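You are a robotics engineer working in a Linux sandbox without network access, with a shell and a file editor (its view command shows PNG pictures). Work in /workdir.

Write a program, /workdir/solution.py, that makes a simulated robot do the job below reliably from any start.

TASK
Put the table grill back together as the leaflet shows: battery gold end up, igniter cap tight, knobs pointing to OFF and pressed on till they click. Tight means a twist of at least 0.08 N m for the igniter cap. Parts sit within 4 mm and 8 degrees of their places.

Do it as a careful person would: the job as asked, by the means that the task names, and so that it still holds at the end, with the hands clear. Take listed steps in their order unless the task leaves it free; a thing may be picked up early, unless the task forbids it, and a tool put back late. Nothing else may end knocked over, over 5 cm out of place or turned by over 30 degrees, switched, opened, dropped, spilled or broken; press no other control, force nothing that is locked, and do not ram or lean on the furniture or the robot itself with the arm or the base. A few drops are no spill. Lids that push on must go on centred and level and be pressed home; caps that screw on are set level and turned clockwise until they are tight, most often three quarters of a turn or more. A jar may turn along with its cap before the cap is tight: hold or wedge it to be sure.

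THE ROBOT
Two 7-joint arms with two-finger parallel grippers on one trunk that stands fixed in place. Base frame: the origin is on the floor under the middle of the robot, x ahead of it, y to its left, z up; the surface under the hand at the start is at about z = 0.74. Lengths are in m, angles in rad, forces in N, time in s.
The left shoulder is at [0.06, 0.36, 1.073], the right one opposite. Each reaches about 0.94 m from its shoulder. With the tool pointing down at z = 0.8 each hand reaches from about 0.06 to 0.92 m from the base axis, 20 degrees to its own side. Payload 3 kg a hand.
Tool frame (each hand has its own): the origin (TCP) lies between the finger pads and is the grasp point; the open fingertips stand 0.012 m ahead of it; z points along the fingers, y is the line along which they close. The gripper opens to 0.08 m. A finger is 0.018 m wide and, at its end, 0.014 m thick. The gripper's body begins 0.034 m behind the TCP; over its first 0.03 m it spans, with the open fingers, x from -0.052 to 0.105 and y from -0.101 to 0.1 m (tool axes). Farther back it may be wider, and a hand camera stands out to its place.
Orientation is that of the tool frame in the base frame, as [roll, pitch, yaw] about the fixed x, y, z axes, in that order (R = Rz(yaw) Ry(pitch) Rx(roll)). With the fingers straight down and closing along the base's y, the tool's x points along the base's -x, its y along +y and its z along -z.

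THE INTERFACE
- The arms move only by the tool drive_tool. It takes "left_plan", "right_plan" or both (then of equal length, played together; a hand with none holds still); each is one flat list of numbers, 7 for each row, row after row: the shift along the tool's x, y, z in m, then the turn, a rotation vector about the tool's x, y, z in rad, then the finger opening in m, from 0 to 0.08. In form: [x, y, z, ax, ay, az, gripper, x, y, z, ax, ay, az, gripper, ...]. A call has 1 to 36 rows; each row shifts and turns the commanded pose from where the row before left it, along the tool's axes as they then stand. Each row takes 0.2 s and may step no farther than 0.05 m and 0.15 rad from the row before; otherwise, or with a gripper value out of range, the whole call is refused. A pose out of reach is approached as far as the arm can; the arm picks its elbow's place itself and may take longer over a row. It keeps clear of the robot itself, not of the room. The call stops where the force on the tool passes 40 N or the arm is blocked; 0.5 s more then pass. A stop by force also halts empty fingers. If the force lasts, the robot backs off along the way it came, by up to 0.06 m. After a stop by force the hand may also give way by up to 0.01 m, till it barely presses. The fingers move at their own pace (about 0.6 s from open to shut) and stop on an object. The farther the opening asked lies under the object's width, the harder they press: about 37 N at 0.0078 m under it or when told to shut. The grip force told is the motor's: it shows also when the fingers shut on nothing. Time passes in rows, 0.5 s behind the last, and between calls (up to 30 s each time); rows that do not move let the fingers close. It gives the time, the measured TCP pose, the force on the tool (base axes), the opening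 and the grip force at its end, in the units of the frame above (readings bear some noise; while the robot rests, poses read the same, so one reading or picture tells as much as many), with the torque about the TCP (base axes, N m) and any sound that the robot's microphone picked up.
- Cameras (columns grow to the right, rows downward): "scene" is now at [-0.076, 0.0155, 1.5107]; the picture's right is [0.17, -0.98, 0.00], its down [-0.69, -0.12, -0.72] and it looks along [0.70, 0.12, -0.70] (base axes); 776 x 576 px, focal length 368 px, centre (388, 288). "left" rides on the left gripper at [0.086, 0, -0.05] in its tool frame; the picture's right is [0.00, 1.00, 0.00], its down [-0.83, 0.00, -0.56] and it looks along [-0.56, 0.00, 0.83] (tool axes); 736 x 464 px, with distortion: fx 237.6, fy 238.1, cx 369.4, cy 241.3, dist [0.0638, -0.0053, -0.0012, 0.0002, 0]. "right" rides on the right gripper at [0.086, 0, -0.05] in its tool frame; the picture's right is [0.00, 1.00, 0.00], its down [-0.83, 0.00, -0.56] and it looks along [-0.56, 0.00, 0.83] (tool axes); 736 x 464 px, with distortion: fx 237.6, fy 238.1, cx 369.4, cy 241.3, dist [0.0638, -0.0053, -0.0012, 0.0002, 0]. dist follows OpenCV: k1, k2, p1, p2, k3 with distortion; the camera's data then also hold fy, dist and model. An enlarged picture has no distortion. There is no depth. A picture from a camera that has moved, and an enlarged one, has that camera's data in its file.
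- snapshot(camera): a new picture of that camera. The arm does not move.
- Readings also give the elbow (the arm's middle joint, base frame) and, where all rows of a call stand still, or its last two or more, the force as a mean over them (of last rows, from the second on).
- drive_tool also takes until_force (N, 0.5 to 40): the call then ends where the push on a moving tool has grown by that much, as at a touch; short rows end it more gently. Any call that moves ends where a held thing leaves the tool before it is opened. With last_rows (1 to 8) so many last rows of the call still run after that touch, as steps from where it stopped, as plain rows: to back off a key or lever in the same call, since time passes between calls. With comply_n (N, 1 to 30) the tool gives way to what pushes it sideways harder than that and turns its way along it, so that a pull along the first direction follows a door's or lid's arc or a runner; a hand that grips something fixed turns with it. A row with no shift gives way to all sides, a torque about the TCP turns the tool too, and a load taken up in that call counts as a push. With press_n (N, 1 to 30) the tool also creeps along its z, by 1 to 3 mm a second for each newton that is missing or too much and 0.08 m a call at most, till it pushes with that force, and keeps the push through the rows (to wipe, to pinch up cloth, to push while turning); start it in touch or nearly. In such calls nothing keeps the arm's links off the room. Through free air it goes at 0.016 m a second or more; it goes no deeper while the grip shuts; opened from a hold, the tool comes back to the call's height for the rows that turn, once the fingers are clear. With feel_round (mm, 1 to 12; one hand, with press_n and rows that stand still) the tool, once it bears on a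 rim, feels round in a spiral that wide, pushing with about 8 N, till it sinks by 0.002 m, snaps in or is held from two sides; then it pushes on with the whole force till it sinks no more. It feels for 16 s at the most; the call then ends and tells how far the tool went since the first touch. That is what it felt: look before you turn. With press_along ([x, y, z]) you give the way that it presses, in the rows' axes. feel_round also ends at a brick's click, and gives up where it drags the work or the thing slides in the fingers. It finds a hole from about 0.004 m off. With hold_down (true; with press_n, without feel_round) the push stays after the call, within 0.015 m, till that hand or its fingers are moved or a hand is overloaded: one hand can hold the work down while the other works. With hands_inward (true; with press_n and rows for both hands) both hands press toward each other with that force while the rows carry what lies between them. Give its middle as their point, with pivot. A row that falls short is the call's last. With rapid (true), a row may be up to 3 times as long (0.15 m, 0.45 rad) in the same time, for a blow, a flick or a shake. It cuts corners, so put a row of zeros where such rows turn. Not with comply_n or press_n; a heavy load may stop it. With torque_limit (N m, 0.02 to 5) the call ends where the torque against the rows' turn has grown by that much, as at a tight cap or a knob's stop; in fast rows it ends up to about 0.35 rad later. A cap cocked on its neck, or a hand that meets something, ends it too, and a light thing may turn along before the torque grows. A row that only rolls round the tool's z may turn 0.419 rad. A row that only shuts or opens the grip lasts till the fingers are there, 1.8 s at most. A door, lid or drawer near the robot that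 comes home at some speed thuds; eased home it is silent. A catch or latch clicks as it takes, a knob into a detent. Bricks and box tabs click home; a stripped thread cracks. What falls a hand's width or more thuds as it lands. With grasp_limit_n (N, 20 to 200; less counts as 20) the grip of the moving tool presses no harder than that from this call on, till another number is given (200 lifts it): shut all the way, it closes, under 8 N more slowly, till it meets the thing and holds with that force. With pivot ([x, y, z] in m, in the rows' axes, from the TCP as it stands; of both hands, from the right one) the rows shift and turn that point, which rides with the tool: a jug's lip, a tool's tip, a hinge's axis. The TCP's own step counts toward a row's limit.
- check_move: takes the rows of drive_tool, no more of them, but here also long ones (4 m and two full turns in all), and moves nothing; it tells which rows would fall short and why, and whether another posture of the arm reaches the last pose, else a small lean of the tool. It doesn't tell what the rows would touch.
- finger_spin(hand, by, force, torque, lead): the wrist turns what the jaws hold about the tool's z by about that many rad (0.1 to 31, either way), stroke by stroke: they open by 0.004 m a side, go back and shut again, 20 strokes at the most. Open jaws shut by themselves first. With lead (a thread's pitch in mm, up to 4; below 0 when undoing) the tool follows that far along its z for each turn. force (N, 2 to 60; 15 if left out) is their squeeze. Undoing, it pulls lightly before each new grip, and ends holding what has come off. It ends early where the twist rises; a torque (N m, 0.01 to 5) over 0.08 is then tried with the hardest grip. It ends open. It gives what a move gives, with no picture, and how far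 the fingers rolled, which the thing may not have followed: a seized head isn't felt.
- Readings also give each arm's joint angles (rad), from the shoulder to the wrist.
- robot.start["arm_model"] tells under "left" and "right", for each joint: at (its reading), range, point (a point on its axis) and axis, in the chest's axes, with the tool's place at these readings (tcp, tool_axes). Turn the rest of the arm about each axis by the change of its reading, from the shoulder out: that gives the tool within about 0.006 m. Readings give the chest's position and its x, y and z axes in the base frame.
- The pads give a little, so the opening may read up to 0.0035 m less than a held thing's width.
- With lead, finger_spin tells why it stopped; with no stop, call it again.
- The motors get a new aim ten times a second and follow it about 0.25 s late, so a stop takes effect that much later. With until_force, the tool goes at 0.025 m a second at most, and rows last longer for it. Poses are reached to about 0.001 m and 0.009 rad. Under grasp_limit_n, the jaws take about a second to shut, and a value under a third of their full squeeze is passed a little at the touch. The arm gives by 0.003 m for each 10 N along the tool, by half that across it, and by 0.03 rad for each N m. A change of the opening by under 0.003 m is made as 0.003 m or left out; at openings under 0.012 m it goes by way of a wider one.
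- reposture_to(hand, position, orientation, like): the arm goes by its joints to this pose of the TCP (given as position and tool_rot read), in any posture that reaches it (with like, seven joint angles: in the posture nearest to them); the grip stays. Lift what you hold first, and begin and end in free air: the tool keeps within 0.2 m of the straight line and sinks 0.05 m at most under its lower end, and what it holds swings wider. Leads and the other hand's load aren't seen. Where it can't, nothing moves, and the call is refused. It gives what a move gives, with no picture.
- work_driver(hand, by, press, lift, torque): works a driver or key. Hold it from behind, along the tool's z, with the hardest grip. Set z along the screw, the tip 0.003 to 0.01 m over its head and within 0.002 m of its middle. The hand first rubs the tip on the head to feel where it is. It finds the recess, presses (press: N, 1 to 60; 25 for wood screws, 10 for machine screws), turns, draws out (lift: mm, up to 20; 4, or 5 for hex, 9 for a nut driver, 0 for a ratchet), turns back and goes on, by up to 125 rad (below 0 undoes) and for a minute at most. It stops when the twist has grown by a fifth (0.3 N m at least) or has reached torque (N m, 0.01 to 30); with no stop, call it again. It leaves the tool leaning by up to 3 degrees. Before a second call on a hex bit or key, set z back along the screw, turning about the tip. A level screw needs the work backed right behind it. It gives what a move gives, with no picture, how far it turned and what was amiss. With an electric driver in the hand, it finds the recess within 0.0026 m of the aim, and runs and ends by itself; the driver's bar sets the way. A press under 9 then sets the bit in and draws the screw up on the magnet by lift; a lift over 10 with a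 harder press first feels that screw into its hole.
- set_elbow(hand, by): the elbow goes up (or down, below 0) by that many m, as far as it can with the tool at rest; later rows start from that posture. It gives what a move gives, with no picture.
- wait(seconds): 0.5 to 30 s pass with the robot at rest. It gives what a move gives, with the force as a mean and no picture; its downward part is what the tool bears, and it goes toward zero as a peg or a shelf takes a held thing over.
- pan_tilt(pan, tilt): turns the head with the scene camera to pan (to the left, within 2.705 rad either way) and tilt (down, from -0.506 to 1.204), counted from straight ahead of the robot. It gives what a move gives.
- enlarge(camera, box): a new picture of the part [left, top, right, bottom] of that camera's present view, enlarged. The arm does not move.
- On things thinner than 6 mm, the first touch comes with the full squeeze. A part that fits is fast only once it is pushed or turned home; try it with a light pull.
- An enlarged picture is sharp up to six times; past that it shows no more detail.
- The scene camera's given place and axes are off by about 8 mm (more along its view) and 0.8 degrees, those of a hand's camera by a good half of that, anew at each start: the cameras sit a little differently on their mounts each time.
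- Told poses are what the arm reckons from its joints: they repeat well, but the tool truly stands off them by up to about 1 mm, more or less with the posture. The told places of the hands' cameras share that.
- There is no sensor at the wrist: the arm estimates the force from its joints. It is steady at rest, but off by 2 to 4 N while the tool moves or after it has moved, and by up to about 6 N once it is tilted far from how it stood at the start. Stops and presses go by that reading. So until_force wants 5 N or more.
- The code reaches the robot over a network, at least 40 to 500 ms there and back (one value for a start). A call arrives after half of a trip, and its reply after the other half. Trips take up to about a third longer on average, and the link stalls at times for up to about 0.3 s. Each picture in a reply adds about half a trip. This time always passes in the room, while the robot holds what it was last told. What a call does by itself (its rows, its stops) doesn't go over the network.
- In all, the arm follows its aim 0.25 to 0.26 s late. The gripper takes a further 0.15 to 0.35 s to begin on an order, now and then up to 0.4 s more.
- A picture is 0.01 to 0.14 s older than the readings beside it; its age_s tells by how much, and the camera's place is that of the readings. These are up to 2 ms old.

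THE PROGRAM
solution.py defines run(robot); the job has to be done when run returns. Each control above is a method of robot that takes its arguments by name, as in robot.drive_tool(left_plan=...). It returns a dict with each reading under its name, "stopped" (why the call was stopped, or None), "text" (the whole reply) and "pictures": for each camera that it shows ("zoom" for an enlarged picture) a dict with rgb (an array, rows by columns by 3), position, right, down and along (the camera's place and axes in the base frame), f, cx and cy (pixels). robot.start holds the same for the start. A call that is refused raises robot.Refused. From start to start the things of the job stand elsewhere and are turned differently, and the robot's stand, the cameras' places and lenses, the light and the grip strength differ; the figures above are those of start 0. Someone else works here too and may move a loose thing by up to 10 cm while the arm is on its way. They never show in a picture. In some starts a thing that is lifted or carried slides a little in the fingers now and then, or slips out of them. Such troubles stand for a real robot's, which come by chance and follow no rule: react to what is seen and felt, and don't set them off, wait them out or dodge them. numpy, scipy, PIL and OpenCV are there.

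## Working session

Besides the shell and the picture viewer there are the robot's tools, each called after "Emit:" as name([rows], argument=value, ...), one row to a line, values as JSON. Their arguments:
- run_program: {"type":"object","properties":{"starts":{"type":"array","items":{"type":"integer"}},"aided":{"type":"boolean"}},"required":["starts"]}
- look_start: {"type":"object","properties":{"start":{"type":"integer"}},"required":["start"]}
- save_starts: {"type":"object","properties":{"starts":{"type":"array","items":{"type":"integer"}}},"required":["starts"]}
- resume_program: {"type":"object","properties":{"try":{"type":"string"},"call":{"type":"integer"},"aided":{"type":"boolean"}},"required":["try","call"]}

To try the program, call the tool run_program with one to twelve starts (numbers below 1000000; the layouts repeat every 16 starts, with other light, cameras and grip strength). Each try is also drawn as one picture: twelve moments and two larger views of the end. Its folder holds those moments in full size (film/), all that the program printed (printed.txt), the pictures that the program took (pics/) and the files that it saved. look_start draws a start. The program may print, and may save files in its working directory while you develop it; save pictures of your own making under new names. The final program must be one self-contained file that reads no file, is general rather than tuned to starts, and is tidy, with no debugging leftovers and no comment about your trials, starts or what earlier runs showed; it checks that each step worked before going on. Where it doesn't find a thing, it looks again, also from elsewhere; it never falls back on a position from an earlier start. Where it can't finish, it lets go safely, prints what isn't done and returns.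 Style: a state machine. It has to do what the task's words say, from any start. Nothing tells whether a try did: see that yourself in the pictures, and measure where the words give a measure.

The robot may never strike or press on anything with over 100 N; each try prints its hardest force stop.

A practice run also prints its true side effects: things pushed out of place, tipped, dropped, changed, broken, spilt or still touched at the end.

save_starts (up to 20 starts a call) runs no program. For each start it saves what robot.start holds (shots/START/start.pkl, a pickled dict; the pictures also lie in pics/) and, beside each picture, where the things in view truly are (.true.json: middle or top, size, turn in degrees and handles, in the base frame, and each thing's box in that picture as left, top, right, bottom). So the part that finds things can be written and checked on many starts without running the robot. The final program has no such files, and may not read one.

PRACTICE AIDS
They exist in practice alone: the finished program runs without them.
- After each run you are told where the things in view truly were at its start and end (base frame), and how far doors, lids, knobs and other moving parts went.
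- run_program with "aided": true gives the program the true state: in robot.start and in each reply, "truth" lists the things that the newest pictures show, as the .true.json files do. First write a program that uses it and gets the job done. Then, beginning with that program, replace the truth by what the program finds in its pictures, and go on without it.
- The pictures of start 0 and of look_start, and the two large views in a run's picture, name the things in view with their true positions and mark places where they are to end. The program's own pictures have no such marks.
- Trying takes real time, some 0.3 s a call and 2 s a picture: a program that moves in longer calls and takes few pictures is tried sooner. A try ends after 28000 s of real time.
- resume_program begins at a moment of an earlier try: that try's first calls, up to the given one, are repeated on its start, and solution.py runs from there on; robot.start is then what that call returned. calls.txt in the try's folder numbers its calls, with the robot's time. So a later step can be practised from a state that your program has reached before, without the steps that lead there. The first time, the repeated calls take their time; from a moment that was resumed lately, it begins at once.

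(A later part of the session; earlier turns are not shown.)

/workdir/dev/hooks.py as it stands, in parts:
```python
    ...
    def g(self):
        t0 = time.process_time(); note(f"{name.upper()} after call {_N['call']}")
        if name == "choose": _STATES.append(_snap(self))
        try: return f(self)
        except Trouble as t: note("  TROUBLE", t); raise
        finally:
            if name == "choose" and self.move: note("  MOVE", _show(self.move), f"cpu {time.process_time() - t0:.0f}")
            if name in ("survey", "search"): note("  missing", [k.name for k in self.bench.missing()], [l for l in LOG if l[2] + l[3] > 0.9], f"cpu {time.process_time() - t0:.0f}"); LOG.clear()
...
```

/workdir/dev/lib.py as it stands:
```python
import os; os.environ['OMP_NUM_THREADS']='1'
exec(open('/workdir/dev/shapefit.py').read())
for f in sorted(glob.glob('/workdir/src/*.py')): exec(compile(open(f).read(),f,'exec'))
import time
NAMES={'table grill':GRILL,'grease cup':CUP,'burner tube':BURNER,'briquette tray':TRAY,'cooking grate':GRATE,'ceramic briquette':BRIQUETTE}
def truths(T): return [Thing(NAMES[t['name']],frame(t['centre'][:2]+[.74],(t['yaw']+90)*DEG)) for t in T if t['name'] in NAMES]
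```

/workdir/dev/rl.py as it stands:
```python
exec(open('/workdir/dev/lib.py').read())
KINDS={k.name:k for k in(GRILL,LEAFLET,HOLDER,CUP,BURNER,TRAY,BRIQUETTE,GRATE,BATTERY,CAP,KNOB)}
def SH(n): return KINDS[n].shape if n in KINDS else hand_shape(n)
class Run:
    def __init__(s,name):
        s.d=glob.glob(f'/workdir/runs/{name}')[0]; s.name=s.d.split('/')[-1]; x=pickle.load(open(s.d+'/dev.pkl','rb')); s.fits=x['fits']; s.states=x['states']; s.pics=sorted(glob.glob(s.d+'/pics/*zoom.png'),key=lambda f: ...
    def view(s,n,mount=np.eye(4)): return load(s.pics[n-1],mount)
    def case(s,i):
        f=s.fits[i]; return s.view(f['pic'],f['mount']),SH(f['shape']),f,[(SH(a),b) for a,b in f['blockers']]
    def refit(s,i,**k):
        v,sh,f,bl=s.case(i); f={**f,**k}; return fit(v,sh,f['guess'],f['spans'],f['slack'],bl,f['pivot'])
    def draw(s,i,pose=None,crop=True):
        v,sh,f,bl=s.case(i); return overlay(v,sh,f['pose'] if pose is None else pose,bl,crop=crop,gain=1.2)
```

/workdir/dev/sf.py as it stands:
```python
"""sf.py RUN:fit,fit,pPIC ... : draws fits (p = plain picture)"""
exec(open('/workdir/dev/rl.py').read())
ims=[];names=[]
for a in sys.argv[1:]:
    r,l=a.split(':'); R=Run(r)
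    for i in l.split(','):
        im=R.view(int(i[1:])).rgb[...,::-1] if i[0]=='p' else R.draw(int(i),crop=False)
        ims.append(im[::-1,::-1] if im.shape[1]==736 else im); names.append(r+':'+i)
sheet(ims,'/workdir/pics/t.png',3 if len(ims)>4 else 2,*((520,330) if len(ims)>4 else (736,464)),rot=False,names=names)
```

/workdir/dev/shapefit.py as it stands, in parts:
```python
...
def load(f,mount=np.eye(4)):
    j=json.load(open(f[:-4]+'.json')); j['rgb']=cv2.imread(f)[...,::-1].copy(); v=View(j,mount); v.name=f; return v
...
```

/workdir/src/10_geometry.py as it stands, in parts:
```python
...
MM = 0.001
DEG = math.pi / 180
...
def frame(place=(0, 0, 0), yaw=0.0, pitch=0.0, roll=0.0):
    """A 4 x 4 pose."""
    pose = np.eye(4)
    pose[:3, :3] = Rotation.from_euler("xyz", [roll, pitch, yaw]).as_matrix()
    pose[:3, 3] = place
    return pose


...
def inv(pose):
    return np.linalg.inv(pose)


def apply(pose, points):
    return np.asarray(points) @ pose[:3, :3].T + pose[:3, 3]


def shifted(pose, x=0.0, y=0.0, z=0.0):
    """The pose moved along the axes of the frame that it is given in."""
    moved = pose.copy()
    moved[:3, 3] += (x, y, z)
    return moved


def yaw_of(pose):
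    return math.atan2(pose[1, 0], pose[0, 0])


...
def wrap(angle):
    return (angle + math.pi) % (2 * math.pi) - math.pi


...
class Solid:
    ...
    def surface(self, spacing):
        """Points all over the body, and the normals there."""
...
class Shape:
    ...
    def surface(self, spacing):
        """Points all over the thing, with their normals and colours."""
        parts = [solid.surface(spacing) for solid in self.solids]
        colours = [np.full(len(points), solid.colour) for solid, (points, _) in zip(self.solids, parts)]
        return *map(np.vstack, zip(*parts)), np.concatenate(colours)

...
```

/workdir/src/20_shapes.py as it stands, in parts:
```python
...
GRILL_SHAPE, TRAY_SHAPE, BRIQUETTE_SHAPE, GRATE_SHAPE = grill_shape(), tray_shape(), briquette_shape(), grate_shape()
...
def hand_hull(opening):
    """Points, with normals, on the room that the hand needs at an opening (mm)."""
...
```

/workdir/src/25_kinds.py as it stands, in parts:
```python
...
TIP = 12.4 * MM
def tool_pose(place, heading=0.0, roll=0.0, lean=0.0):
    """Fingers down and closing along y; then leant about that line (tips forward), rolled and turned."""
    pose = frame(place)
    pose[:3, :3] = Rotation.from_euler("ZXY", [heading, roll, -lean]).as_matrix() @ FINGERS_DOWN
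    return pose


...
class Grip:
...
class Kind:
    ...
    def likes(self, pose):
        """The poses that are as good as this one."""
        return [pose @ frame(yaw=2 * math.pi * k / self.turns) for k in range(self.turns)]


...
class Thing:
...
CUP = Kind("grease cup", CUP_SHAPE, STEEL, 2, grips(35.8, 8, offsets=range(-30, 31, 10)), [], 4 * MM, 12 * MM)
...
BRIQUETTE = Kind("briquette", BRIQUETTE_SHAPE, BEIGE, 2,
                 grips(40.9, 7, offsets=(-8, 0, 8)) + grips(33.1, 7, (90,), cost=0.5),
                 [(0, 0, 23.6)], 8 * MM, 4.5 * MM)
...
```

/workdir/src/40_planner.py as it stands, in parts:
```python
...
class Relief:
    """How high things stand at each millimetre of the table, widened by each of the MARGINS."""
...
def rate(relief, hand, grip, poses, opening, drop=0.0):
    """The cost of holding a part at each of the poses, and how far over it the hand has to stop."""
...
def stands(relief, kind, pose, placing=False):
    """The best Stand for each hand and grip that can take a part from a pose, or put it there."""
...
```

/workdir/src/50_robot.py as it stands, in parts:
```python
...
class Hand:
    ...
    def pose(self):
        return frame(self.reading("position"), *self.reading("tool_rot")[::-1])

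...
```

View /workdir/runs/013_start3/film.png

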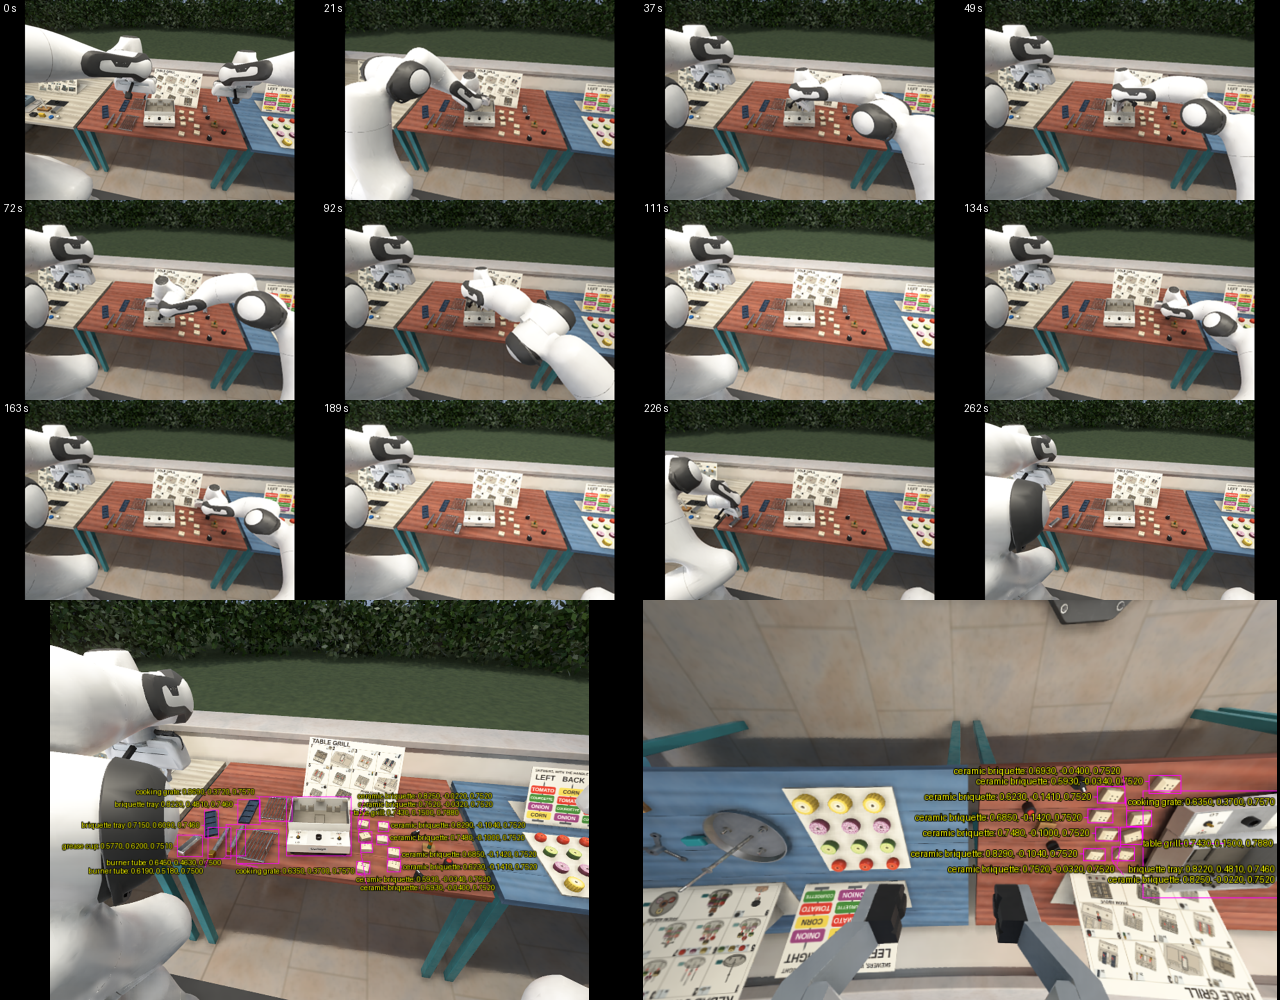

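```bash
cd /workdir && for s in 5 11 13 12; do python3 dev/lg.py 013_start$s | cut -c1-200 | grep -v "^[0-9]* briq . w[34]" ; done
```

```text
== /workdir/runs/013_start5
 |SU .87
34 grease cup r w36 l10 r0 x-21  up0 cpu 1 |AP .99 |CA .92 |AI .92 x1.5 |CH .95
52 burner l w18 l-0 r-8 x0  up7 cpu 3 |AP .85 |CA .95 |AI .84 x-1.6 z1 |CH .84
71 burner l w18 l-0 r8 x-14  up7 cpu 1 |AP .84 |CA .87 |AI .84 |CH .72
89 tray l w50 l5 r0 x-15  up6 cpu 1 |AP .93 |CA .88 |AI .73 |CH .97
107 tray l w50 l15 r0 x-31  up5 cpu 1 |AP .92 |CA .81 x-1.1 |AI .90 |CH .92
307 briq r w0 l5 r-16 x-4  up0 RELAY cpu 2 |AP .80
   ! c314 t684 r 14 {'press_n': 8} z=39.5 w=4.6 F [1.8 2.1 6.4] Tz=04 stopped in row 5 (right hand): the force on the tool passed its limit at 40 N (the readings are from after the stop); the commande
317 briq r w0 l16 r-4 x-3  up0 RELAY cpu 2 |AP .86 |SL .90 x1.6 y2.4
361 grate l w0 l-0 r0 x0  up0 RELAY cpu 4 |AP .87 |SL .85
370 grate l w5 l5 r0 x-12  up0 cpu 1 |AP .93 |CA .80 |AI .69 |CH .81
388 grate l w0 l-0 r0 x-55  up0 RELAY cpu 3 |AP .93 |SL .90
397 grate l w5 l-0 r0 x0  up0 cpu 0 |AP .85 |CA .68 |CA .69 z1.3 R1.1 |AI .77 x1.3 y1.3 |CH .76 z-1.1
415 battery r w14 l-0 r0 x0  up2 cpu 0 |AP .95 |CA .88 z1.3 P-1.1 |AI .92 x-1.4 |CH 1.00
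434 igniter cap r w31 l-0 r0 x0  up0 cpu 0 |AP .90 |CA .97 x-1 |AI .84 |CH .94
480 knob r w11 l-0 r0 x0  up0 cpu 0 |AP .92 |CA .95 |AI .84 |CH .94
501 knob r w11 l5 r0 x-0  up0 cpu 0 |AP .95 |CA .98 |AI .74 |CH .93
521 knob r w11 l5 r0 x-0  up0 cpu 0
== /workdir/runs/013_start11
 |SU .87
34 grease cup r w36 l-0 r0 x0  up0 RELAY cpu 1 |AP 1.00 |CA .94 |CH 1.00
50 grease cup r w36 l15 r0 x-31  up8 cpu 0 |AP 1.00 |CA .97 |AI .82 |CH .98
68 burner l w18 l5 r-8 x-14  up8 cpu 3 |AP .92 |CA .94 x-1 z2.6 |AI .76 |CH .78 z1.2
87 burner l w18 l-0 r8 x-28  up7 cpu 1 |AP .90 |CA .89 |AI .78 |CH .52 |CH .52
   ! TROUBLE the burner is not where it was let go |SU .86
   ! TROUBLE no burner is in sight
113 burner l w18 l-0 r8 x-28  up7 cpu 0 |SU .86
   ! TROUBLE no burner is in sight
120 burner l w18 l-0 r8 x-28  up7 cpu 0 |SU .86
   ! TROUBLE no burner is in sight
127 burner l w18 l-0 r8 x-28  up7 cpu 0 |SU .86
   ! TROUBLE no burner is in sight
134 burner l w18 l-0 r8 x-28  up7 cpu 0
== /workdir/runs/013_start13
 |SU .90
   ! TROUBLE there is no way to move a grease cup |SU .90
41 grease cup r w36 l30 r0 x-32  up0 RELAY cpu 0 |AP .98 |CA .92 |CH 1.00 x1
57 grease cup l w36 l5 r0 x-20  up0 cpu 0 |AP 1.00 |CA .99 |AI .91 |CH 1.00
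76 burner l w18 l5 r-8 x-28  up8 cpu 2 |AP .93 |CA .94 |AI .86 |CH .84 x-3 z1.5
   ! TROUBLE there is no way to move a burner |SU .89
   ! TROUBLE there is no way to move a burner |SU .88
   ! TROUBLE there is no way to move a burner |SU .88
   ! TROUBLE there is no way to move a burner
== /workdir/runs/013_start12
 |SU .86
34 grease cup r w36 l10 r0 x-31  up0 RELAY cpu 1 |AP 1.00 |CA .96 x-7.6 z5.1 |CH .96 x-4.1 z-3.6
50 grease cup l w36 l-0 r0 x-10  up0 cpu 0 |AP .96 |CA .96 x-3.6 P-1.3 |AI .88 |CH .93 z-2.9
69 burner l w18 l5 r-8 x-0  up11 cpu 2 |AP .77 |CA .91 |AI .84 |CH .85
87 burner l w18 l-0 r8 x-14  up7 cpu 1 |AP .89 |CA .82 |AI .85 |CH .71
105 tray l w50 l5 r0 x-0  up0 cpu 1 |AP .93 |CA .90 |AI .85 |CH .96
123 tray l w50 l-5 r0 x-45  up6 cpu 0 |AP .33 x9.1 y9.5
   ! TROUBLE the tray is no longer where it was |SU .85 x-1.1
134 tray l w50 l15 r0 x-31  up0 cpu 0 |AP .91 |CA .86 x-1 |AI .94 |CH .91
   ! c250 t458 r 5 z=59.4 w=22.3 F [1.2 0.4 -1.5] Tz=01 stopped in row 5 (right hand): the held thing left the tool; the commanded pose is now the measured one | stopped in row 5 (right hand): the hel
   ! TROUBLE the briquette has not come along |SU .85
329 briq r w0 l6 r-10 x-3  up0 RELAY cpu 2 |AP .88 |SL .87 x3.5 y2.9 Y-2.6
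   ! TROUBLE there is no way to move a briquette |SU .86
   ! TROUBLE there is no way to move a briquette |SU .86
   ! TROUBLE there is no way to move a briquette
```

```bash
cd /workdir && python3 dev/lg.py 013_start12 55 69 | cut -c1-160;  python3 dev/lg.py 013_start11 97 106 | cut -c1-160; python3 dev/lg.py 013_start13 86 95 | cut -c1-160; python3 dev/lg.py 013_start1 | grep -A3 -E "grate|knob" | cut -c1-200
```

```text
 c55 t108 l 10 uf z=37.5 w=43.0 F [-0.5 0.4 0.5] Tz=05 err [0.5 0.4 0.9] [-2.0 -5.0 -4.]
 c56 t111 l 11 uf z=15.8 w=43.0 F [1.9 0.5 1.7] Tz=0.18 err [-0.9 0.2 -0.8] [-4.0 4.0 5.]
 c57 t112 l 1 {'grasp_limit_n': 20} z=15.9 w=35.9 F [1.6 0.5 1.8] Tz=0.18
 c58 t114 l 4 z=55.6 w=35.9 F [-0.8 0.8 -1.1] Tz=-0.22 err [0.5 -0.9 -0.3] [0 0 0.]
CARRY after call 58
 c59 t117 l 12 z=77.5 w=35.9 F [-0.4 0.5 0.7] Tz=06 err [0 0.2 0.4] [0 0 -0.]
 fit14 pic21 grease cup s=0.96 mm [-3.6 0.1 -0.4] deg [-0.1 -1.3 0.1]
AIM after call 61
 fit15 pic22 grill s=0.88 mm [0.3 -0.1 0.3] deg [0 0 0.2]
SET_DOWN after call 63
 c64 t121 l 5 uf z=59.4 w=35.9 F [-0.2 1.0 1.3] Tz=01 err [-0.5 -0.1 -0.3] [3.0 -4.0 -6.]
 c65 t123 l 6 uf z=49.3 w=35.9 F [0.3 1.2 3.7] Tz=0.11 err [-0.1 -0.1 1.1] [1.0 -1.0 1.]
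LET_GO after call 65
 c66 t124 l 1 z=47.9 w=42.0 F [1.3 1.4 1.6] Tz=0.17
 c67 t126 l 5 z=112.9 w=42.0 F [-0.2 0 -1.4] Tz=-0.13 err [0.9 -0.5 0 ] [0 0 0.]
CHECK after call 67
 fit16 pic23 grease cup s=0.93 mm [-0.4 0.3 -2.9] deg [0.5 0.7 0.6]
CHOOSE after call 69
 MOVE burner l w18 l5 r-8 x-0 (0.634,0.485 h7 c0.4)->(0.785,069 h-12 c1.1) up11 cpu 2
APPROACH after call 69

AIM after call 97
 fit31 pic30 grill s=0.78 mm [0.1 0.6 0 ] deg [0 0 -0.]
SET_DOWN after call 99
 c100 t185 l 11 uf z=79.1 w=17.0 F [0.9 -2.7 2.0 ] Tz=08 err [0 0.8 -0.9] [0 5.0 0.]
 c101 t188 l 12 uf z=56.5 w=17.0 F [0.6 -0.3 2.3] Tz=0.13 err [-0.3 0.6 0.3] [0 -2.0 0.]
LET_GO after call 101
 c102 t189 l 1 z=56.6 w=24.0 F [0.6 -0.4 3.1] Tz=0.14
 c103 t190 l 5 z=121.8 w=24.0 F [1.7 -2.4 0.5] Tz=0.20 err [0.4 -0.5 0.2] [0 0 0.]
CHECK after call 103
 fit32 pic31 burner s=0.52 mm [-0.5 0.1 -0.4] deg [0 0 -0.1]
 fit33 pic31 burner s=0.52 mm [-0.5 0.1 -0.4] deg [0 0 -0.1]
 TROUBLE the burner is not where it was let go
RECOVER after call 105
SURVEY after call 106

AIM after call 86
 fit22 pic32 grill s=0.86 mm [-0.3 -0.5 0.2] deg [0 0 0.1]
SET_DOWN after call 88
 c89 t184 l 11 uf z=81.1 w=16.9 F [-0.2 2.6 0.4] Tz=0.34 err [0.5 0.1 -0.4] [-3.0 4.0 -0.]
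 c90 t187 l 11 uf z=59.6 w=16.9 F [1.0 1.2 0.4] Tz=0.19 err [-0.2 0.3 0.2] [6.0 -2.0 0.]
LET_GO after call 90
 c91 t188 l 1 z=59.9 w=24.0 F [0.9 1.0 0.7] Tz=0.12
 c92 t190 l 5 z=124.0 w=24.0 F [0.6 1.2 -0.2] Tz=03 err [-0.3 0.8 -0.9] [2.0 1.0 0.]
CHECK after call 92
 fit23 pic33 burner s=0.84 mm [-3.0 -0.1 1.5] deg [-0.1 0.5 0.1]
CHOOSE after call 94
 TROUBLE there is no way to move a burner
RECOVER after call 94
SURVEY after call 95
351 grate l w5 l-0 r0 x-24  up0 cpu 1 |AP .95 |CA .86 |AI .69 |CH .85
369 grate l w0 l-0 r0 x0  up0 RELAY cpu 4 |AP .89 |SL .86 y-4.1 Y-14
378 grate l w5 l-0 r0 x0  up0 cpu 0 |AP .89 |CA .69 |CA .69 |AI .70 |CH .64 z1.8
396 battery r w14 l15 r0 x-1  up2 cpu 0 |AP .96 |CA .99 R-1.1 P-1 |AI .85 |CH 1.00
415 igniter cap r w31 l-0 r0 x0  up0 RELAY cpu 1 |AP .97 |CA 1.00 |CH .98
431 igniter cap l w31 l-0 r0 x0  up0 cpu 0 |AP .91 |CA .99 |AI .88 |CH .95
478 knob r w11 l-0 r0 x0  up0 cpu 0 |AP .98 |CA .95 |AI .83 |CH .96
500 knob l w11 l20 r0 x-2  up0 cpu 0 |AP .99
   ! TROUBLE the knob is not between the fingers |SU .75
515 knob r w11 l-0 r0 x0  up0 RELAY cpu 1 |AP .96 |CA .96 |CH .97
531 knob l w11 l-0 r0 x0  up0 cpu 0 |AP .96 |CA .89 |AI .86 |CH .95
552 knob l w11 l-0 r0 x0  up0 cpu 0
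```

```bash
cd /workdir && grep -n "fit.*grate" runs/013_start1/log.txt | tail -3; python3 dev/lg.py 013_start1 500 507 | cut -c1-160;python3 dev/lg.py 013_start6 52 59 | cut -c1-160; N=$(grep "fit.*grate" runs/013_start1/log.txt | tail -1 | sed 's/ *fit\([0-9]*\).*/\1/'); python3 dev/sf.py 013_start12:16 013_start11:32 013_start13:23 013_start1:$N; python3 - <<'E'
import pickle
for r,n in (('12','grease cup'),('13','burner tube'),('1','cooking grate')):
    T=pickle.load(open(f'/workdir/runs/013_start{r}/dev.pkl','rb'))['truth']; last=None
    for k in sorted(T):
        c=[(t['centre'],t['yaw'],t['tilt']) for t in T[k] if t['name']==n and t['centre'][2]>0.77]
        if c and c!=last and (k<40 or r=='1'): print(r,k,c)
        last=c or last
    print([(t['centre'],t['yaw']) for t in T[max(T)] if t['name']=='table grill'])
E
```

```text
677:   fit107 pic91 grate s=0.69 mm [-0.5 -0.1  0.2] deg [-0.   0.3  0.1]
678:   fit108 pic91 grate s=0.69 mm [-0.5 -0.1  0.2] deg [-0.   0.3  0.1]
691:   fit110 pic93 grate s=0.64 mm [0.5 0.7 1.8] deg [-0.5 -0.7 -0.1]

CHOOSE after call 500
 MOVE knob l w11 l20 r0 x-2 (0.704,-0.162 h-42 c0.3)->(0.654,0.277 h-3 c0) up0 cpu 0
APPROACH after call 500
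 c501 t1041 r 23 z=408.4 w=17.4 F [-0.1 -2.0 0.8] Tz=0.11 err [-0.3 -0.3 -1.6] [0 0 -4.]
 c502 t1047 l 24 z=88.9 w=23.0 F [0.5 -0.3 -2.1] Tz=-0.10 err [-1.5 1.4 -3.2] [2.0 1.0 3.]
 fit131 pic109 knob s=0.99 mm [-0.5 -0.6 -0.1] deg [0 0 -0.1]
 fit132 pic109 battery holder s=0.91 mm [-0.7 0 -0.4] deg [0 0 0.1]
GRASP after call 504
 c505 t1051 l 10 uf z=47.0 w=23.0 F [0.6 -0.1 -3.0 ] Tz=-0.10 err [-0.1 -0.2 0 ] [2.0 3.0 -3.]
 c506 t1054 l 10 uf z=27.0 w=23.0 F [0.4 -0.1 -2.1] Tz=06 err [-0.1 -0.8 0 ] [2.0 1.0 -5.]
 c507 t1055 l 1 {'grasp_limit_n': 200} z=26.8 w=0 F [1.0 -0.5 -2.8] Tz=04

CHOOSE after call 52
 MOVE burner l w18 l10 r0 x-29 (0.681,0.358 h-4 c0.4)->(0.796,047 h-0 c1.8) up17 cpu 2
APPROACH after call 52
 c53 t116 r 29 z=411.6 w=41.6 F [1.0 1.8 2.3] Tz=-0.11 err [-0.1 0.2 1.6] [2.0 0 -0.]
 c54 t120 l 15 z=84.0 w=29.9 F [0.2 0.4 1.2] Tz=-0.13 err [-1.2 1.1 -1.3] [2.0 5.0 2.]
 fit19 pic21 burner s=0.90 mm [-1.7 0.5 -0.2] deg [0 0 0.8]
 fit20 pic21 tray s=0.84 mm [-2.9 1.7 -0.7] deg [0 0 0.6]
 fit21 pic21 burner s=0.85 mm [-2.3 0.4 -0.3] deg [0 0 0.6]
GRASP after call 56
 c57 t125 l 10 uf z=40.4 w=29.9 F [-1.1 -0.4 1.5] Tz=04 err [-0.2 0 0.4] [1.0 -4.0 -2.]
 c58 t128 l 11 uf z=20.6 w=29.9 F [-0.8 -0.9 0.9] Tz=0.23 err [-0.5 -0.1 0.6] [2.0 4.0 -2.]
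 c59 t129 l 1 {'grasp_limit_n': 200} z=20.7 w=0 F [-0.9 -0.9 0.9] Tz=0.22
12 18 [([0.596, 0.247, 0.781], -90.0, 0)]
12 21 [([0.794, 0.124, 0.812], -102.0, 0)]
12 23 [([0.791, 0.125, 0.782], -102.0, 4)]
[([0.759, 0.132, 0.788], -102.0)]
13 31 [([0.837, 0.074, 0.86], -72.0, 0)]
13 33 [([0.836, 0.074, 0.781], -72.0, 0)]
[([0.784, 0.116, 0.788], -72.0)]
1 85 [([0.773, 0.137, 0.88], -92.0, 0)]
1 86 [([0.773, 0.137, 0.879], -92.0, 0)]
1 87 [([0.773, 0.137, 0.845], -93.0, 0)]
1 91 [([0.773, 0.137, 0.845], -93.0, 0), ([0.778, 0.251, 0.879], 88.0, 1)]
1 93 [([0.773, 0.137, 0.845], -93.0, 0), ([0.779, 0.251, 0.848], 87.0, 4)]
[([0.738, 0.197, 0.788], -93.0)]
```

View /workdir/pics/t.png

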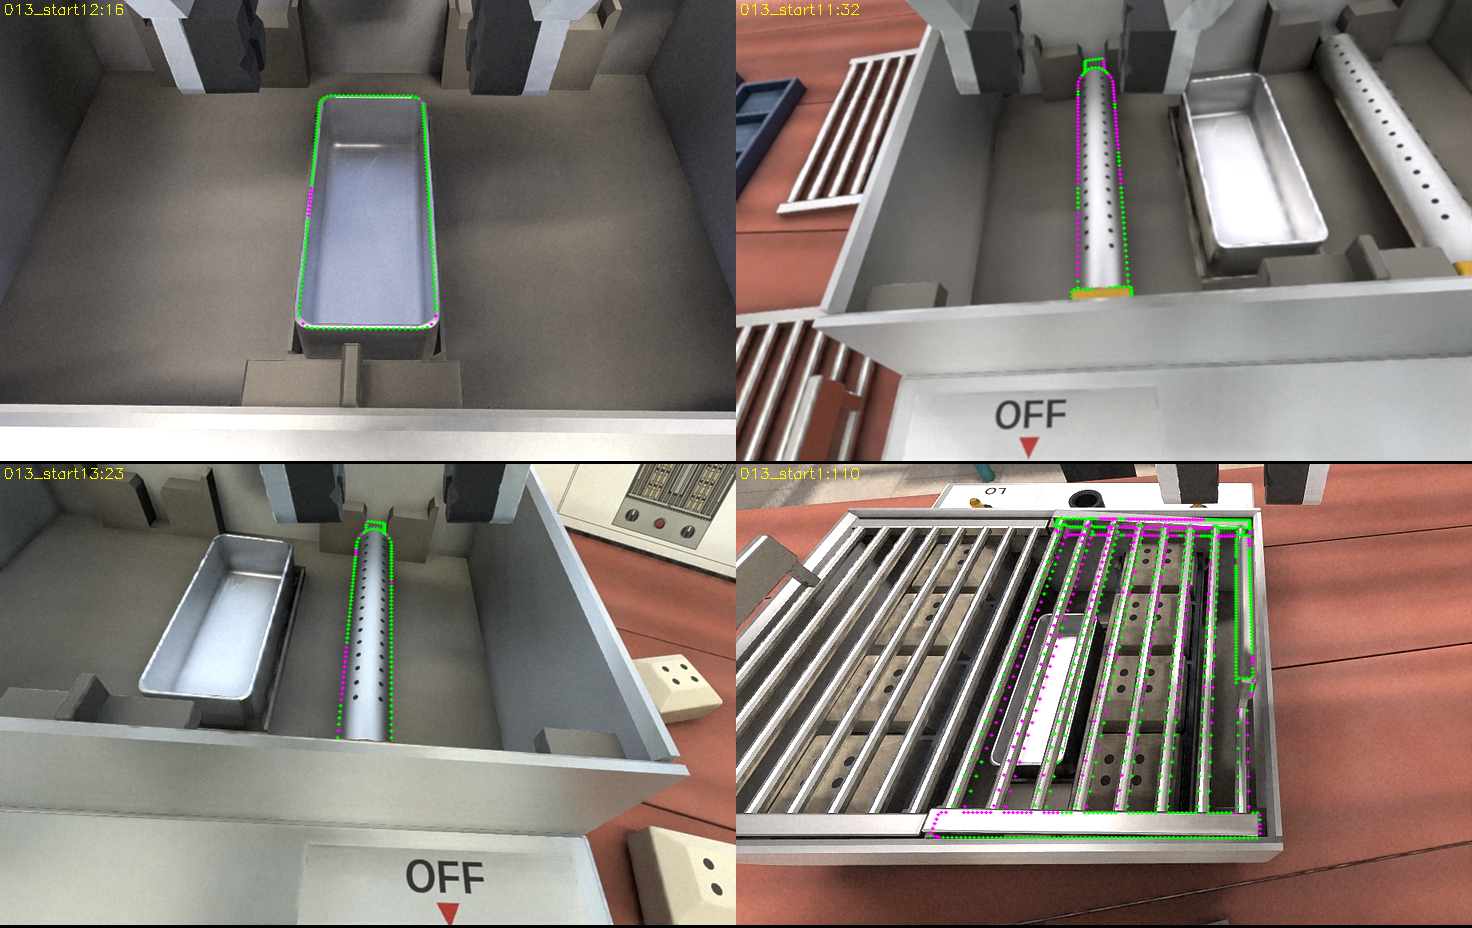

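```bash
cd /workdir && cat > dev/t_geo.py <<'E'
exec(open('/workdir/dev/rl.py').read())
np.set_printoptions(precision=0,suppress=True,linewidth=200)
for d in sorted(glob.glob('/workdir/runs/013*')+glob.glob('/workdir/runs/009_start[47]')):
    s=pickle.load(open(d+'/dev.pkl','rb'))['states'][0]; g=s['things'][0][1]
    L=[p for n,p in s['things'] if n=='leaflet'][0]; l=inv(g)@L
    B=sorted([inv(g)@p for n,p in s['things'] if n=='briquette'],key=lambda p:-p[0,3])
    O=[(n,inv(g)@p) for n,p in s['things'] if n not in('briquette','grill','leaflet')]
    print(d.split('start')[1],f'g {g[0,3]:.3f} {g[1,3]:.3f} {yaw_of(g)/DEG:.0f} L',l[:2,3]*1e3,f'{yaw_of(l)/DEG:.0f} B',*[f"{p[0,3]*1e3:.0f},{p[1,3]*1e3:.0f},{(yaw_of(p)/DEG+90)%180-90:.0f}" for p in B if abs(p[1,3])<.215],'|',*[f"{n[:4]} {p[0,3]*1e3:.0f},{p[1,3]*1e3:.0f}" for n,p in O if abs(p[1,3])<.26])
E
python3 dev/t_geo.py; ls shots; cat dev/t_plan.py
```

```text
4 g 0.745 0.041 -11 L [220. -70.] -10 B 104,-197,6 34,-182,3 -31,-186,18 -104,-184,-9 | grat 128,219 grat -109,193
7 g 0.709 0.080 4 L [ 261. -129.] 10 B 39,-174,-11 -45,-194,1 -102,-175,8 | grat -40,225 grat 159,209
0 g 0.749 0.181 5 L [263. -57.] -3 B 47,-212,33 -24,-179,-3 -93,-190,-6 -179,-90,6 | grat -105,203 grat 123,187
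1 g 0.737 0.196 -3 L [ 187. -108.] 9 B 77,-165,33 21,-193,11 | grat 76,222 grat -136,202
10 g 0.739 0.189 1 L [233. -95.] -13 B 123,-168,12 10,-180,-14 -80,-195,34 -156,-175,-18 | grat -110,201 grat 103,242
11 g 0.750 0.093 1 L [ 191. -183.] 11 B -3,-175,-14 -71,-179,4 -127,-163,9 | grat -75,212 grat 152,201
12 g 0.759 0.131 -12 L [247.  96.] 7 B 184,-183,-13 103,-174,30 39,-181,28 -29,-196,19 | grat -163,182 grat 16,235
13 g 0.783 0.117 18 L [ 233. -157.] -20 B -49,-187,-11 -134,-173,-20 -196,-136,-9 -227,-214,-13 | grat -45,237 grat 135,201
2 g 0.767 0.047 -19 L [212. -60.] 8 B 127,-178,11 75,-184,16 -5,-194,7 -106,-210,13 | grat 89,245 grat -134,213
3 g 0.744 0.147 8 L [ 159. -116.] -12 B 50,-181,-18 -23,-181,23 -82,-180,-1 -178,-159,-16 | grat -79,231 grat 150,199
5 g 0.713 0.092 -2 L [230. -66.] -6 B 120,-160,28 45,-188,-5 -11,-160,8 -74,-158,-1 | grat -54,211 grat 165,228
6 g 0.787 -0.009 -0 L [ 195. -111.] -4 B 112,-181,36 49,-185,-0 -7,-164,9 -127,-164,-5 -167,-79,5 | grat -86,222 grat 123,243
8 g 0.725 0.081 2 L [210. -99.] -8 B 122,-161,-17 37,-156,-6 -48,-164,12 -129,-172,-8 | grat -80,254 grat 134,244
9 g 0.705 0.202 4 L [ 237. -116.] 16 B 138,-184,-23 46,-196,-20 -34,-189,11 -94,-170,-14 | grat 134,210 grat -56,216
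0
1
10
11
12
13
14
15
2
3
4
5
6
7
8
9
exec(open('/workdir/dev/lib.py').read())
K={k.name:k for k in(GRILL,LEAFLET,HOLDER,CUP,BURNER,TRAY,BRIQUETTE,GRATE,BATTERY,CAP,KNOB)}
def show(m):
    def d(st):
        T=st.pose@m.grip.pose; h,r,l=Rotation.from_matrix(T[:3,:3]@FINGERS_DOWN).as_euler('ZXY',degrees=True); return f'({T[0,3]:.2f},{T[1,3]:.2f} h{h:.0f} c{st.cost:.1f})'
    h,r,l=Rotation.from_matrix(m.grip.pose[:3,:3]@FINGERS_DOWN).as_euler('ZXY',degrees=True)
    return f"{m.thing.kind.name[:5]} {m.hand[0]} w{m.grip.width*1e3:.0f} l{-l:.0f} r{r:.0f} {d(m.pick)}->{d(m.place)} up{m.place.rise*1e3:.0f} {'' if m.seat else 'RELAY'}"
for k in map(int,sys.argv[1:]):
    out,W=pickle.load(open(f'data/w{k}.pkl','rb')); things=[Thing(K[n],p) for n,p in W]; G=things[0]; seats=leaflet_seats(); t0=time.time(); print('== start',k,G.pose[:2,3])
    def goal(s): return (s.within.thing if s.within else G).pose@s.pose
    for it in range(45):
        todo=[s for s in seats if not s.thing]
        if not todo: break
        kind=todo[0].kind; loose=[t for t in things if t.kind is kind and not any(s.thing is t for s in seats)]; t1=time.time()
        m=next_move(things,loose,out,{s:goal(s) for s in todo if s.kind is kind})
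        if not m: print('  NO MOVE',kind.name,[(t.pose[:2,3].round(3),round(yaw_of(t.pose)/DEG),apply(inv(G.pose),t.pose[:3,3]).round(3),len(stands(Relief([u for u in things if u is not t]),kind,t.pose))) for t in loose],[(s.pose[:2,3],s.within and s.within.pose[1,3],len(stands(Relief(things),kind,goal(s),True))) for s in todo if s.kind is kind]); pickle.dump((out,[(t.kind.name,t.pose) for t in things],things.index(loose[0])),open(f'/tmp/nomove{k}.pkl','wb')); todo[0].thing=loose[0]; loose[0].pose=goal(todo[0]); continue
        if m.cost>4.5 or m.grip.width==0: print('  ',show(m),round(time.time()-t1),'s')
        m.thing.pose=m.place.pose
        if m.seat: m.seat.thing=m.thing
    print('  time',round(time.time()-t0),'moves',it)
```

```bash
cd /workdir && cat > dev/t_hard.py <<'E'
exec(open('/workdir/dev/rl.py').read())
np.set_printoptions(precision=0,suppress=True,linewidth=200)
P=BRIQUETTE_SHAPE.surface(2*MM)[0]
def loose_grips(leans,rolls,yaws,offs=(0,)):
    out=[]
    for yaw,lean,roll,off in itertools.product(yaws,leans,rolls,offs):
        T=frame(yaw=yaw*DEG)@tool_pose([(8*math.sin(lean*DEG)+off)*MM,0,0],0,roll*DEG,lean*DEG)@frame([0,0,-TIP])
        q=apply(inv(shifted(T,z=.01)),P); q=q[np.abs(q[:,0])<.022]; w=2*np.abs(q[:,1]).max()
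        H=apply(T,hand_hull(round(w/MM+10))[0][:600]); T=shifted(T,z=(.008 if not roll else .003)-H[:,2].min())
        g=Grip(T,w,w+.01,0); g.d=(yaw,lean,roll,off); out.append(g)
    return out
G=loose_grips(range(-50,51,5),(0,-9,9),range(0,180,10))
for d in sorted(glob.glob('/workdir/runs/013*')+glob.glob('/workdir/runs/009_start[47]')):
    s=pickle.load(open(d+'/dev.pkl','rb'))['states'][0]; g=s['things'][0][1]
    th=[Thing(KINDS[n],p) for n,p in s['things']]
    rel=Relief([t for t in th if t.kind not in(BRIQUETTE,CUP)])
    for t in th:
        if t.kind is not BRIQUETTE: continue
        st=stands(rel,BRIQUETTE,t.pose); c=min([v.cost for v in st.values()],default=np.inf)
        if c<1.1: continue
        res=[]
        for gr in G:
            cost,_=rate(rel,'right',gr,np.array(BRIQUETTE.likes(t.pose)),gr.opening)
            for k in (0,1):
                if np.isfinite(cost[k]): res.append((round(float(cost[k]),1),gr.d[:3],round(wrap(yaw_of(t.pose)+gr.d[0]*DEG+k*math.pi)/DEG)))
        res.sort(); p=inv(g)@t.pose
        print(d.split('start')[1],p[:2,3]*1e3,t.pose[:2,3]*1e3,f'c{c:.1f} n{len(res)}',res[:1],'noroll',len([r for r in res if not r[1][2]]),[r for r in res if not r[1][2]][:2])
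E
time python3 dev/t_hard.py
```

```text
1 [  77. -165.] [807.  28.] cinf n20 [(0.6, (50, 25, -9), 80)] noroll 6 [(0.7, (40, 30, 0), 70), (0.7, (40, 35, 0), 70)]
10 [ 123. -168.] [865.  24.] cinf n0 [] noroll 0 []
12 [ 184. -183.] [902. -85.] cinf n0 [] noroll 0 []
12 [ 103. -174.] [824. -60.] cinf n61 [(0.1, (50, 35, 0), 69)] noroll 18 [(0.1, (50, 35, 0), 69), (0.2, (40, 25, 0), 59)]
13 [  45. -216.] [894. -74.] c3.6 n0 [] noroll 0 []
5 [ 120. -160.] [827. -72.] cinf n28 [(0.2, (50, 30, -9), 76)] noroll 10 [(0.4, (40, 35, 0), 66), (0.4, (50, 35, 0), 76)]
6 [ 112. -181.] [ 898. -191.] cinf n4 [(1.1, (30, 30, -9), 66)] noroll 1 [(1.2, (20, 35, 0), 56)]
8 [ 122. -161.] [853. -75.] cinf n7 [(0.8, (90, 35, -9), 75)] noroll 1 [(3.1, (80, 35, 0), 65)]
9 [ 138. -184.] [853.  26.] cinf n0 [] noroll 0 []
real	0m14.255s
user	0m13.861s
sys	0m0.315s
```

```bash
cd /workdir && python3 - <<'E'
import json,glob,numpy as np
R=[]
for k in range(16):
    f=glob.glob(f'shots/{k}/pics/*scene*.true.json')[0]; T=json.load(open(f)); T=T if isinstance(T,list) else T.get('things',T)
    g=[t for t in T if t['name']=='table grill'][0]; a=np.radians(g['yaw']+90); c,s=np.cos(a),np.sin(a)
    for t in T:
        if t is g: continue
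        x,y=t['centre'][:2]; d=np.array([x,y])-g['centre'][:2]
        R.append((round(min(np.hypot(x-.06,y-.36),np.hypot(x-.06,y+.36)),3),k,t['name'][-9:],x,y,round(1e3*(c*d[0]+s*d[1])),round(1e3*(c*d[1]-s*d[0]))))
R.sort(reverse=True); print(len(R)); [print(r) for r in R[:22]]
E
python3 dev/lg.py 013_start6 253 259 | cut -c1-150;python3 dev/lg.py 013_start6 336 341 | cut -c1-150; python3 dev/lg.py 013_start5 310 325 | cut -c1-150; python3 dev/lg.py 013_start12 332 337 | cut -c1-150
```

```text
240
(np.float64(0.888), 12, 'briquette', 0.904, -0.085, 187, -182)
(np.float64(0.886), 13, 'rease cup', 0.937, -0.235, 37, -381)
(np.float64(0.881), 13, 'briquette', 0.894, -0.076, 45, -217)
(np.float64(0.878), 0, 'rease cup', 0.914, -0.157, 135, -352)
(np.float64(0.877), 14, 'briquette', 0.888, 0.07, 146, -162)
(np.float64(0.877), 2, 'ing grate', 0.93, 0.252, 89, 246)
(np.float64(0.873), 10, 'briquette', 0.866, 0.025, 123, -167)
(np.float64(0.867), 7, 'ette tray', 0.912, 0.518, 233, 423)
(np.float64(0.867), 4, 'ette tray', 0.927, 0.349, 119, 337)
(np.float64(0.864), 11, 'ette tray', 0.91, 0.515, 167, 419)
(np.float64(0.864), 4, 'ing grate', 0.914, 0.232, 128, 220)
(np.float64(0.863), 14, 'briquette', 0.865, -0.049, 111, -278)
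(np.float64(0.862), 2, 'ette tray', 0.922, 0.371, 42, 356)
(np.float64(0.861), 9, 'briquette', 0.854, 0.026, 140, -183)
(np.float64(0.86), 6, 'ing grate', 0.911, 0.233, 124, 243)
(np.float64(0.859), 9, 'briquette', 0.862, -0.053, 143, -262)
(np.float64(0.858), 15, 'briquette', 0.873, -0.085, 161, -180)
(np.float64(0.856), 5, 'ette tray', 0.913, 0.429, 188, 344)
(np.float64(0.854), 6, 'briquette', 0.897, -0.191, 110, -181)
(np.float64(0.849), 13, 'briquette', 0.886, -0.163, 11, -297)
(np.float64(0.849), 3, 'rease cup', 0.897, -0.217, 101, -385)
(np.float64(0.848), 1, 'ette tray', 0.861, 0.638, 100, 447)

SLIDE after call 254
 c255 t541 r 14 uf z=39.8 w=0 F [-0.3 0.9 0.3] Tz=-0.11 err [-0.2 0.4 -1.1] [3.0 1.0 0.]
 c256 t544 r 10 {'press_n': 8} z=38.6 w=0 F [-2.7 1.3 8.7] Tz=-0.17
 c257 t545 r 12 {'press_n': 8} z=38.6 w=0 F [0 1.2 3.7] Tz=-0.17 stopped in row 3 (right hand): the force on the tool passed its limit at 40 N (the re
 c258 t547 r 5 z=102.5 w=0 F [-0.9 0.5 1.4] Tz=-0.21 | stops so far: 1, the hardest at 40 N err [-0.2 0.2 -1.1] [2.0 1.0 -2.]
 fit85 pic68 briquette s=0.89 mm [-0.9 -0.3 -0.5] deg [0 0 1.3]

SLIDE after call 336
 c337 t711 r 14 uf z=41.3 w=0 F [-0.3 -1.4 0.9] Tz=-0.14 | stops so far: 1, the hardest at 40 N err [0.3 0.3 -0.4] [-1.0 -2.0 2.]
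 c338 t714 r 10 {'press_n': 8} z=39.7 w=0 F [-1.5 -1.4 9.0 ] Tz=06 | stops so far: 1, the hardest at 40 N
 c339 t718 r 14 {'press_n': 8} z=19.2 w=0 F [1.7 -1.0 1.8] Tz=09 | stops so far: 1, the hardest at 40 N err [-0.2 0.9 -20.5] [1.0 4.0 0.]
 c340 t719 r 5 z=84.2 w=0 F [-0.2 -1.8 1.1] Tz=00 | stops so far: 1, the hardest at 40 N err [-1.0 -0.3 0 ] [-2.0 1.0 0.]
 fit107 pic85 briquette s=07 mm [-0.1 0.1 0 ] deg [0 0 -0.1]
 TROUBLE the briquette has not followed the fingertips

SLIDE after call 311
 c312 t679 r 14 uf z=41.3 w=0 F [-0.8 -0.5 0.5] Tz=07 err [0 0.4 0.1] [-3.0 0 1.]
 c313 t682 r 10 {'press_n': 8} z=39.3 w=0 F [-2.4 0.2 8.1] Tz=0.10
 c314 t684 r 14 {'press_n': 8} z=39.5 w=4.6 F [1.8 2.1 6.4] Tz=04 stopped in row 5 (right hand): the force on the tool passed its limit at 40 N (the r
 c315 t686 r 5 z=102.2 w=0 F [-1.7 0.1 -1.0 ] Tz=05 | stops so far: 1, the hardest at 40 N err [-0.5 -1.1 -2.3] [-2.0 4.0 0.]
 fit92 pic75 briquette s=0.83 mm [7.0 5.7 0 ] deg [0 0 -5.5]
CHOOSE after call 317
 MOVE briquette r w0 l16 r-4 x-3 (0.824,090 h78 c0.4)->(0.787,-0.179 h78 c0.5) up0 RELAY cpu 2
APPROACH after call 317
 c318 t693 r 15 z=103.8 w=0 F [-0.7 -0.8 -0.1] Tz=02 | stops so far: 1, the hardest at 40 N err [0.2 0.4 0.7] [-2.0 2.0 2.]
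 fit93 pic76 briquette s=0.86 mm [0.2 -0.1 0 ] deg [0 0 -0.2]
SLIDE after call 320
 c321 t699 r 14 uf z=41.0 w=0 F [-1.2 -0.1 1.6] Tz=0.10 | stops so far: 1, the hardest at 40 N err [1.0 -1.3 -0.2] [-2.0 2.0 -4.]
 c322 t702 r 10 {'press_n': 8} z=38.1 w=0.1 F [-1.8 -1.2 7.8] Tz=0.21 | stops so far: 1, the hardest at 40 N
 c323 t705 r 12 {'press_n': 8} z=38.2 w=0 F [1.3 0.4 5.6] Tz=04 | stops so far: 1, the hardest at 40 N err [0.3 0.2 0.1] [2.0 -2.0 -1.]
 c324 t707 r 5 z=98.1 w=0 F [-1.5 -1.3 -1.6] Tz=01 | stops so far: 1, the hardest at 40 N err [-1.3 0.1 -5.1] [-2.0 2.0 -1.]
 fit94 pic77 briquette s=0.90 mm [1.6 2.4 0 ] deg [0 0 -0.3]

SLIDE after call 333
 c334 t620 r 14 uf z=39.2 w=0 F [-0.1 -0.2 -0.5] Tz=02 err [0.4 -0.6 -1.1] [2.0 -2.0 -1.]
 c335 t622 r 10 {'press_n': 8} z=37.7 w=0 F [-1.9 -0.9 8.2] Tz=08
 c336 t626 r 13 {'press_n': 8} z=37.0 w=0 F [-0.7 0.6 6.1] Tz=-0.10 err [0.6 -0.3 -0.7] [1.0 -2.0 -0.]
 c337 t628 r 5 z=98.2 w=0 F [1.4 0.3 -1.6] Tz=01 err [-0.6 0.4 -3.8] [-1.0 5.0 1.]
 fit101 pic88 briquette s=0.87 mm [3.5 2.9 -0.2] deg [0 0 -2.6]
```

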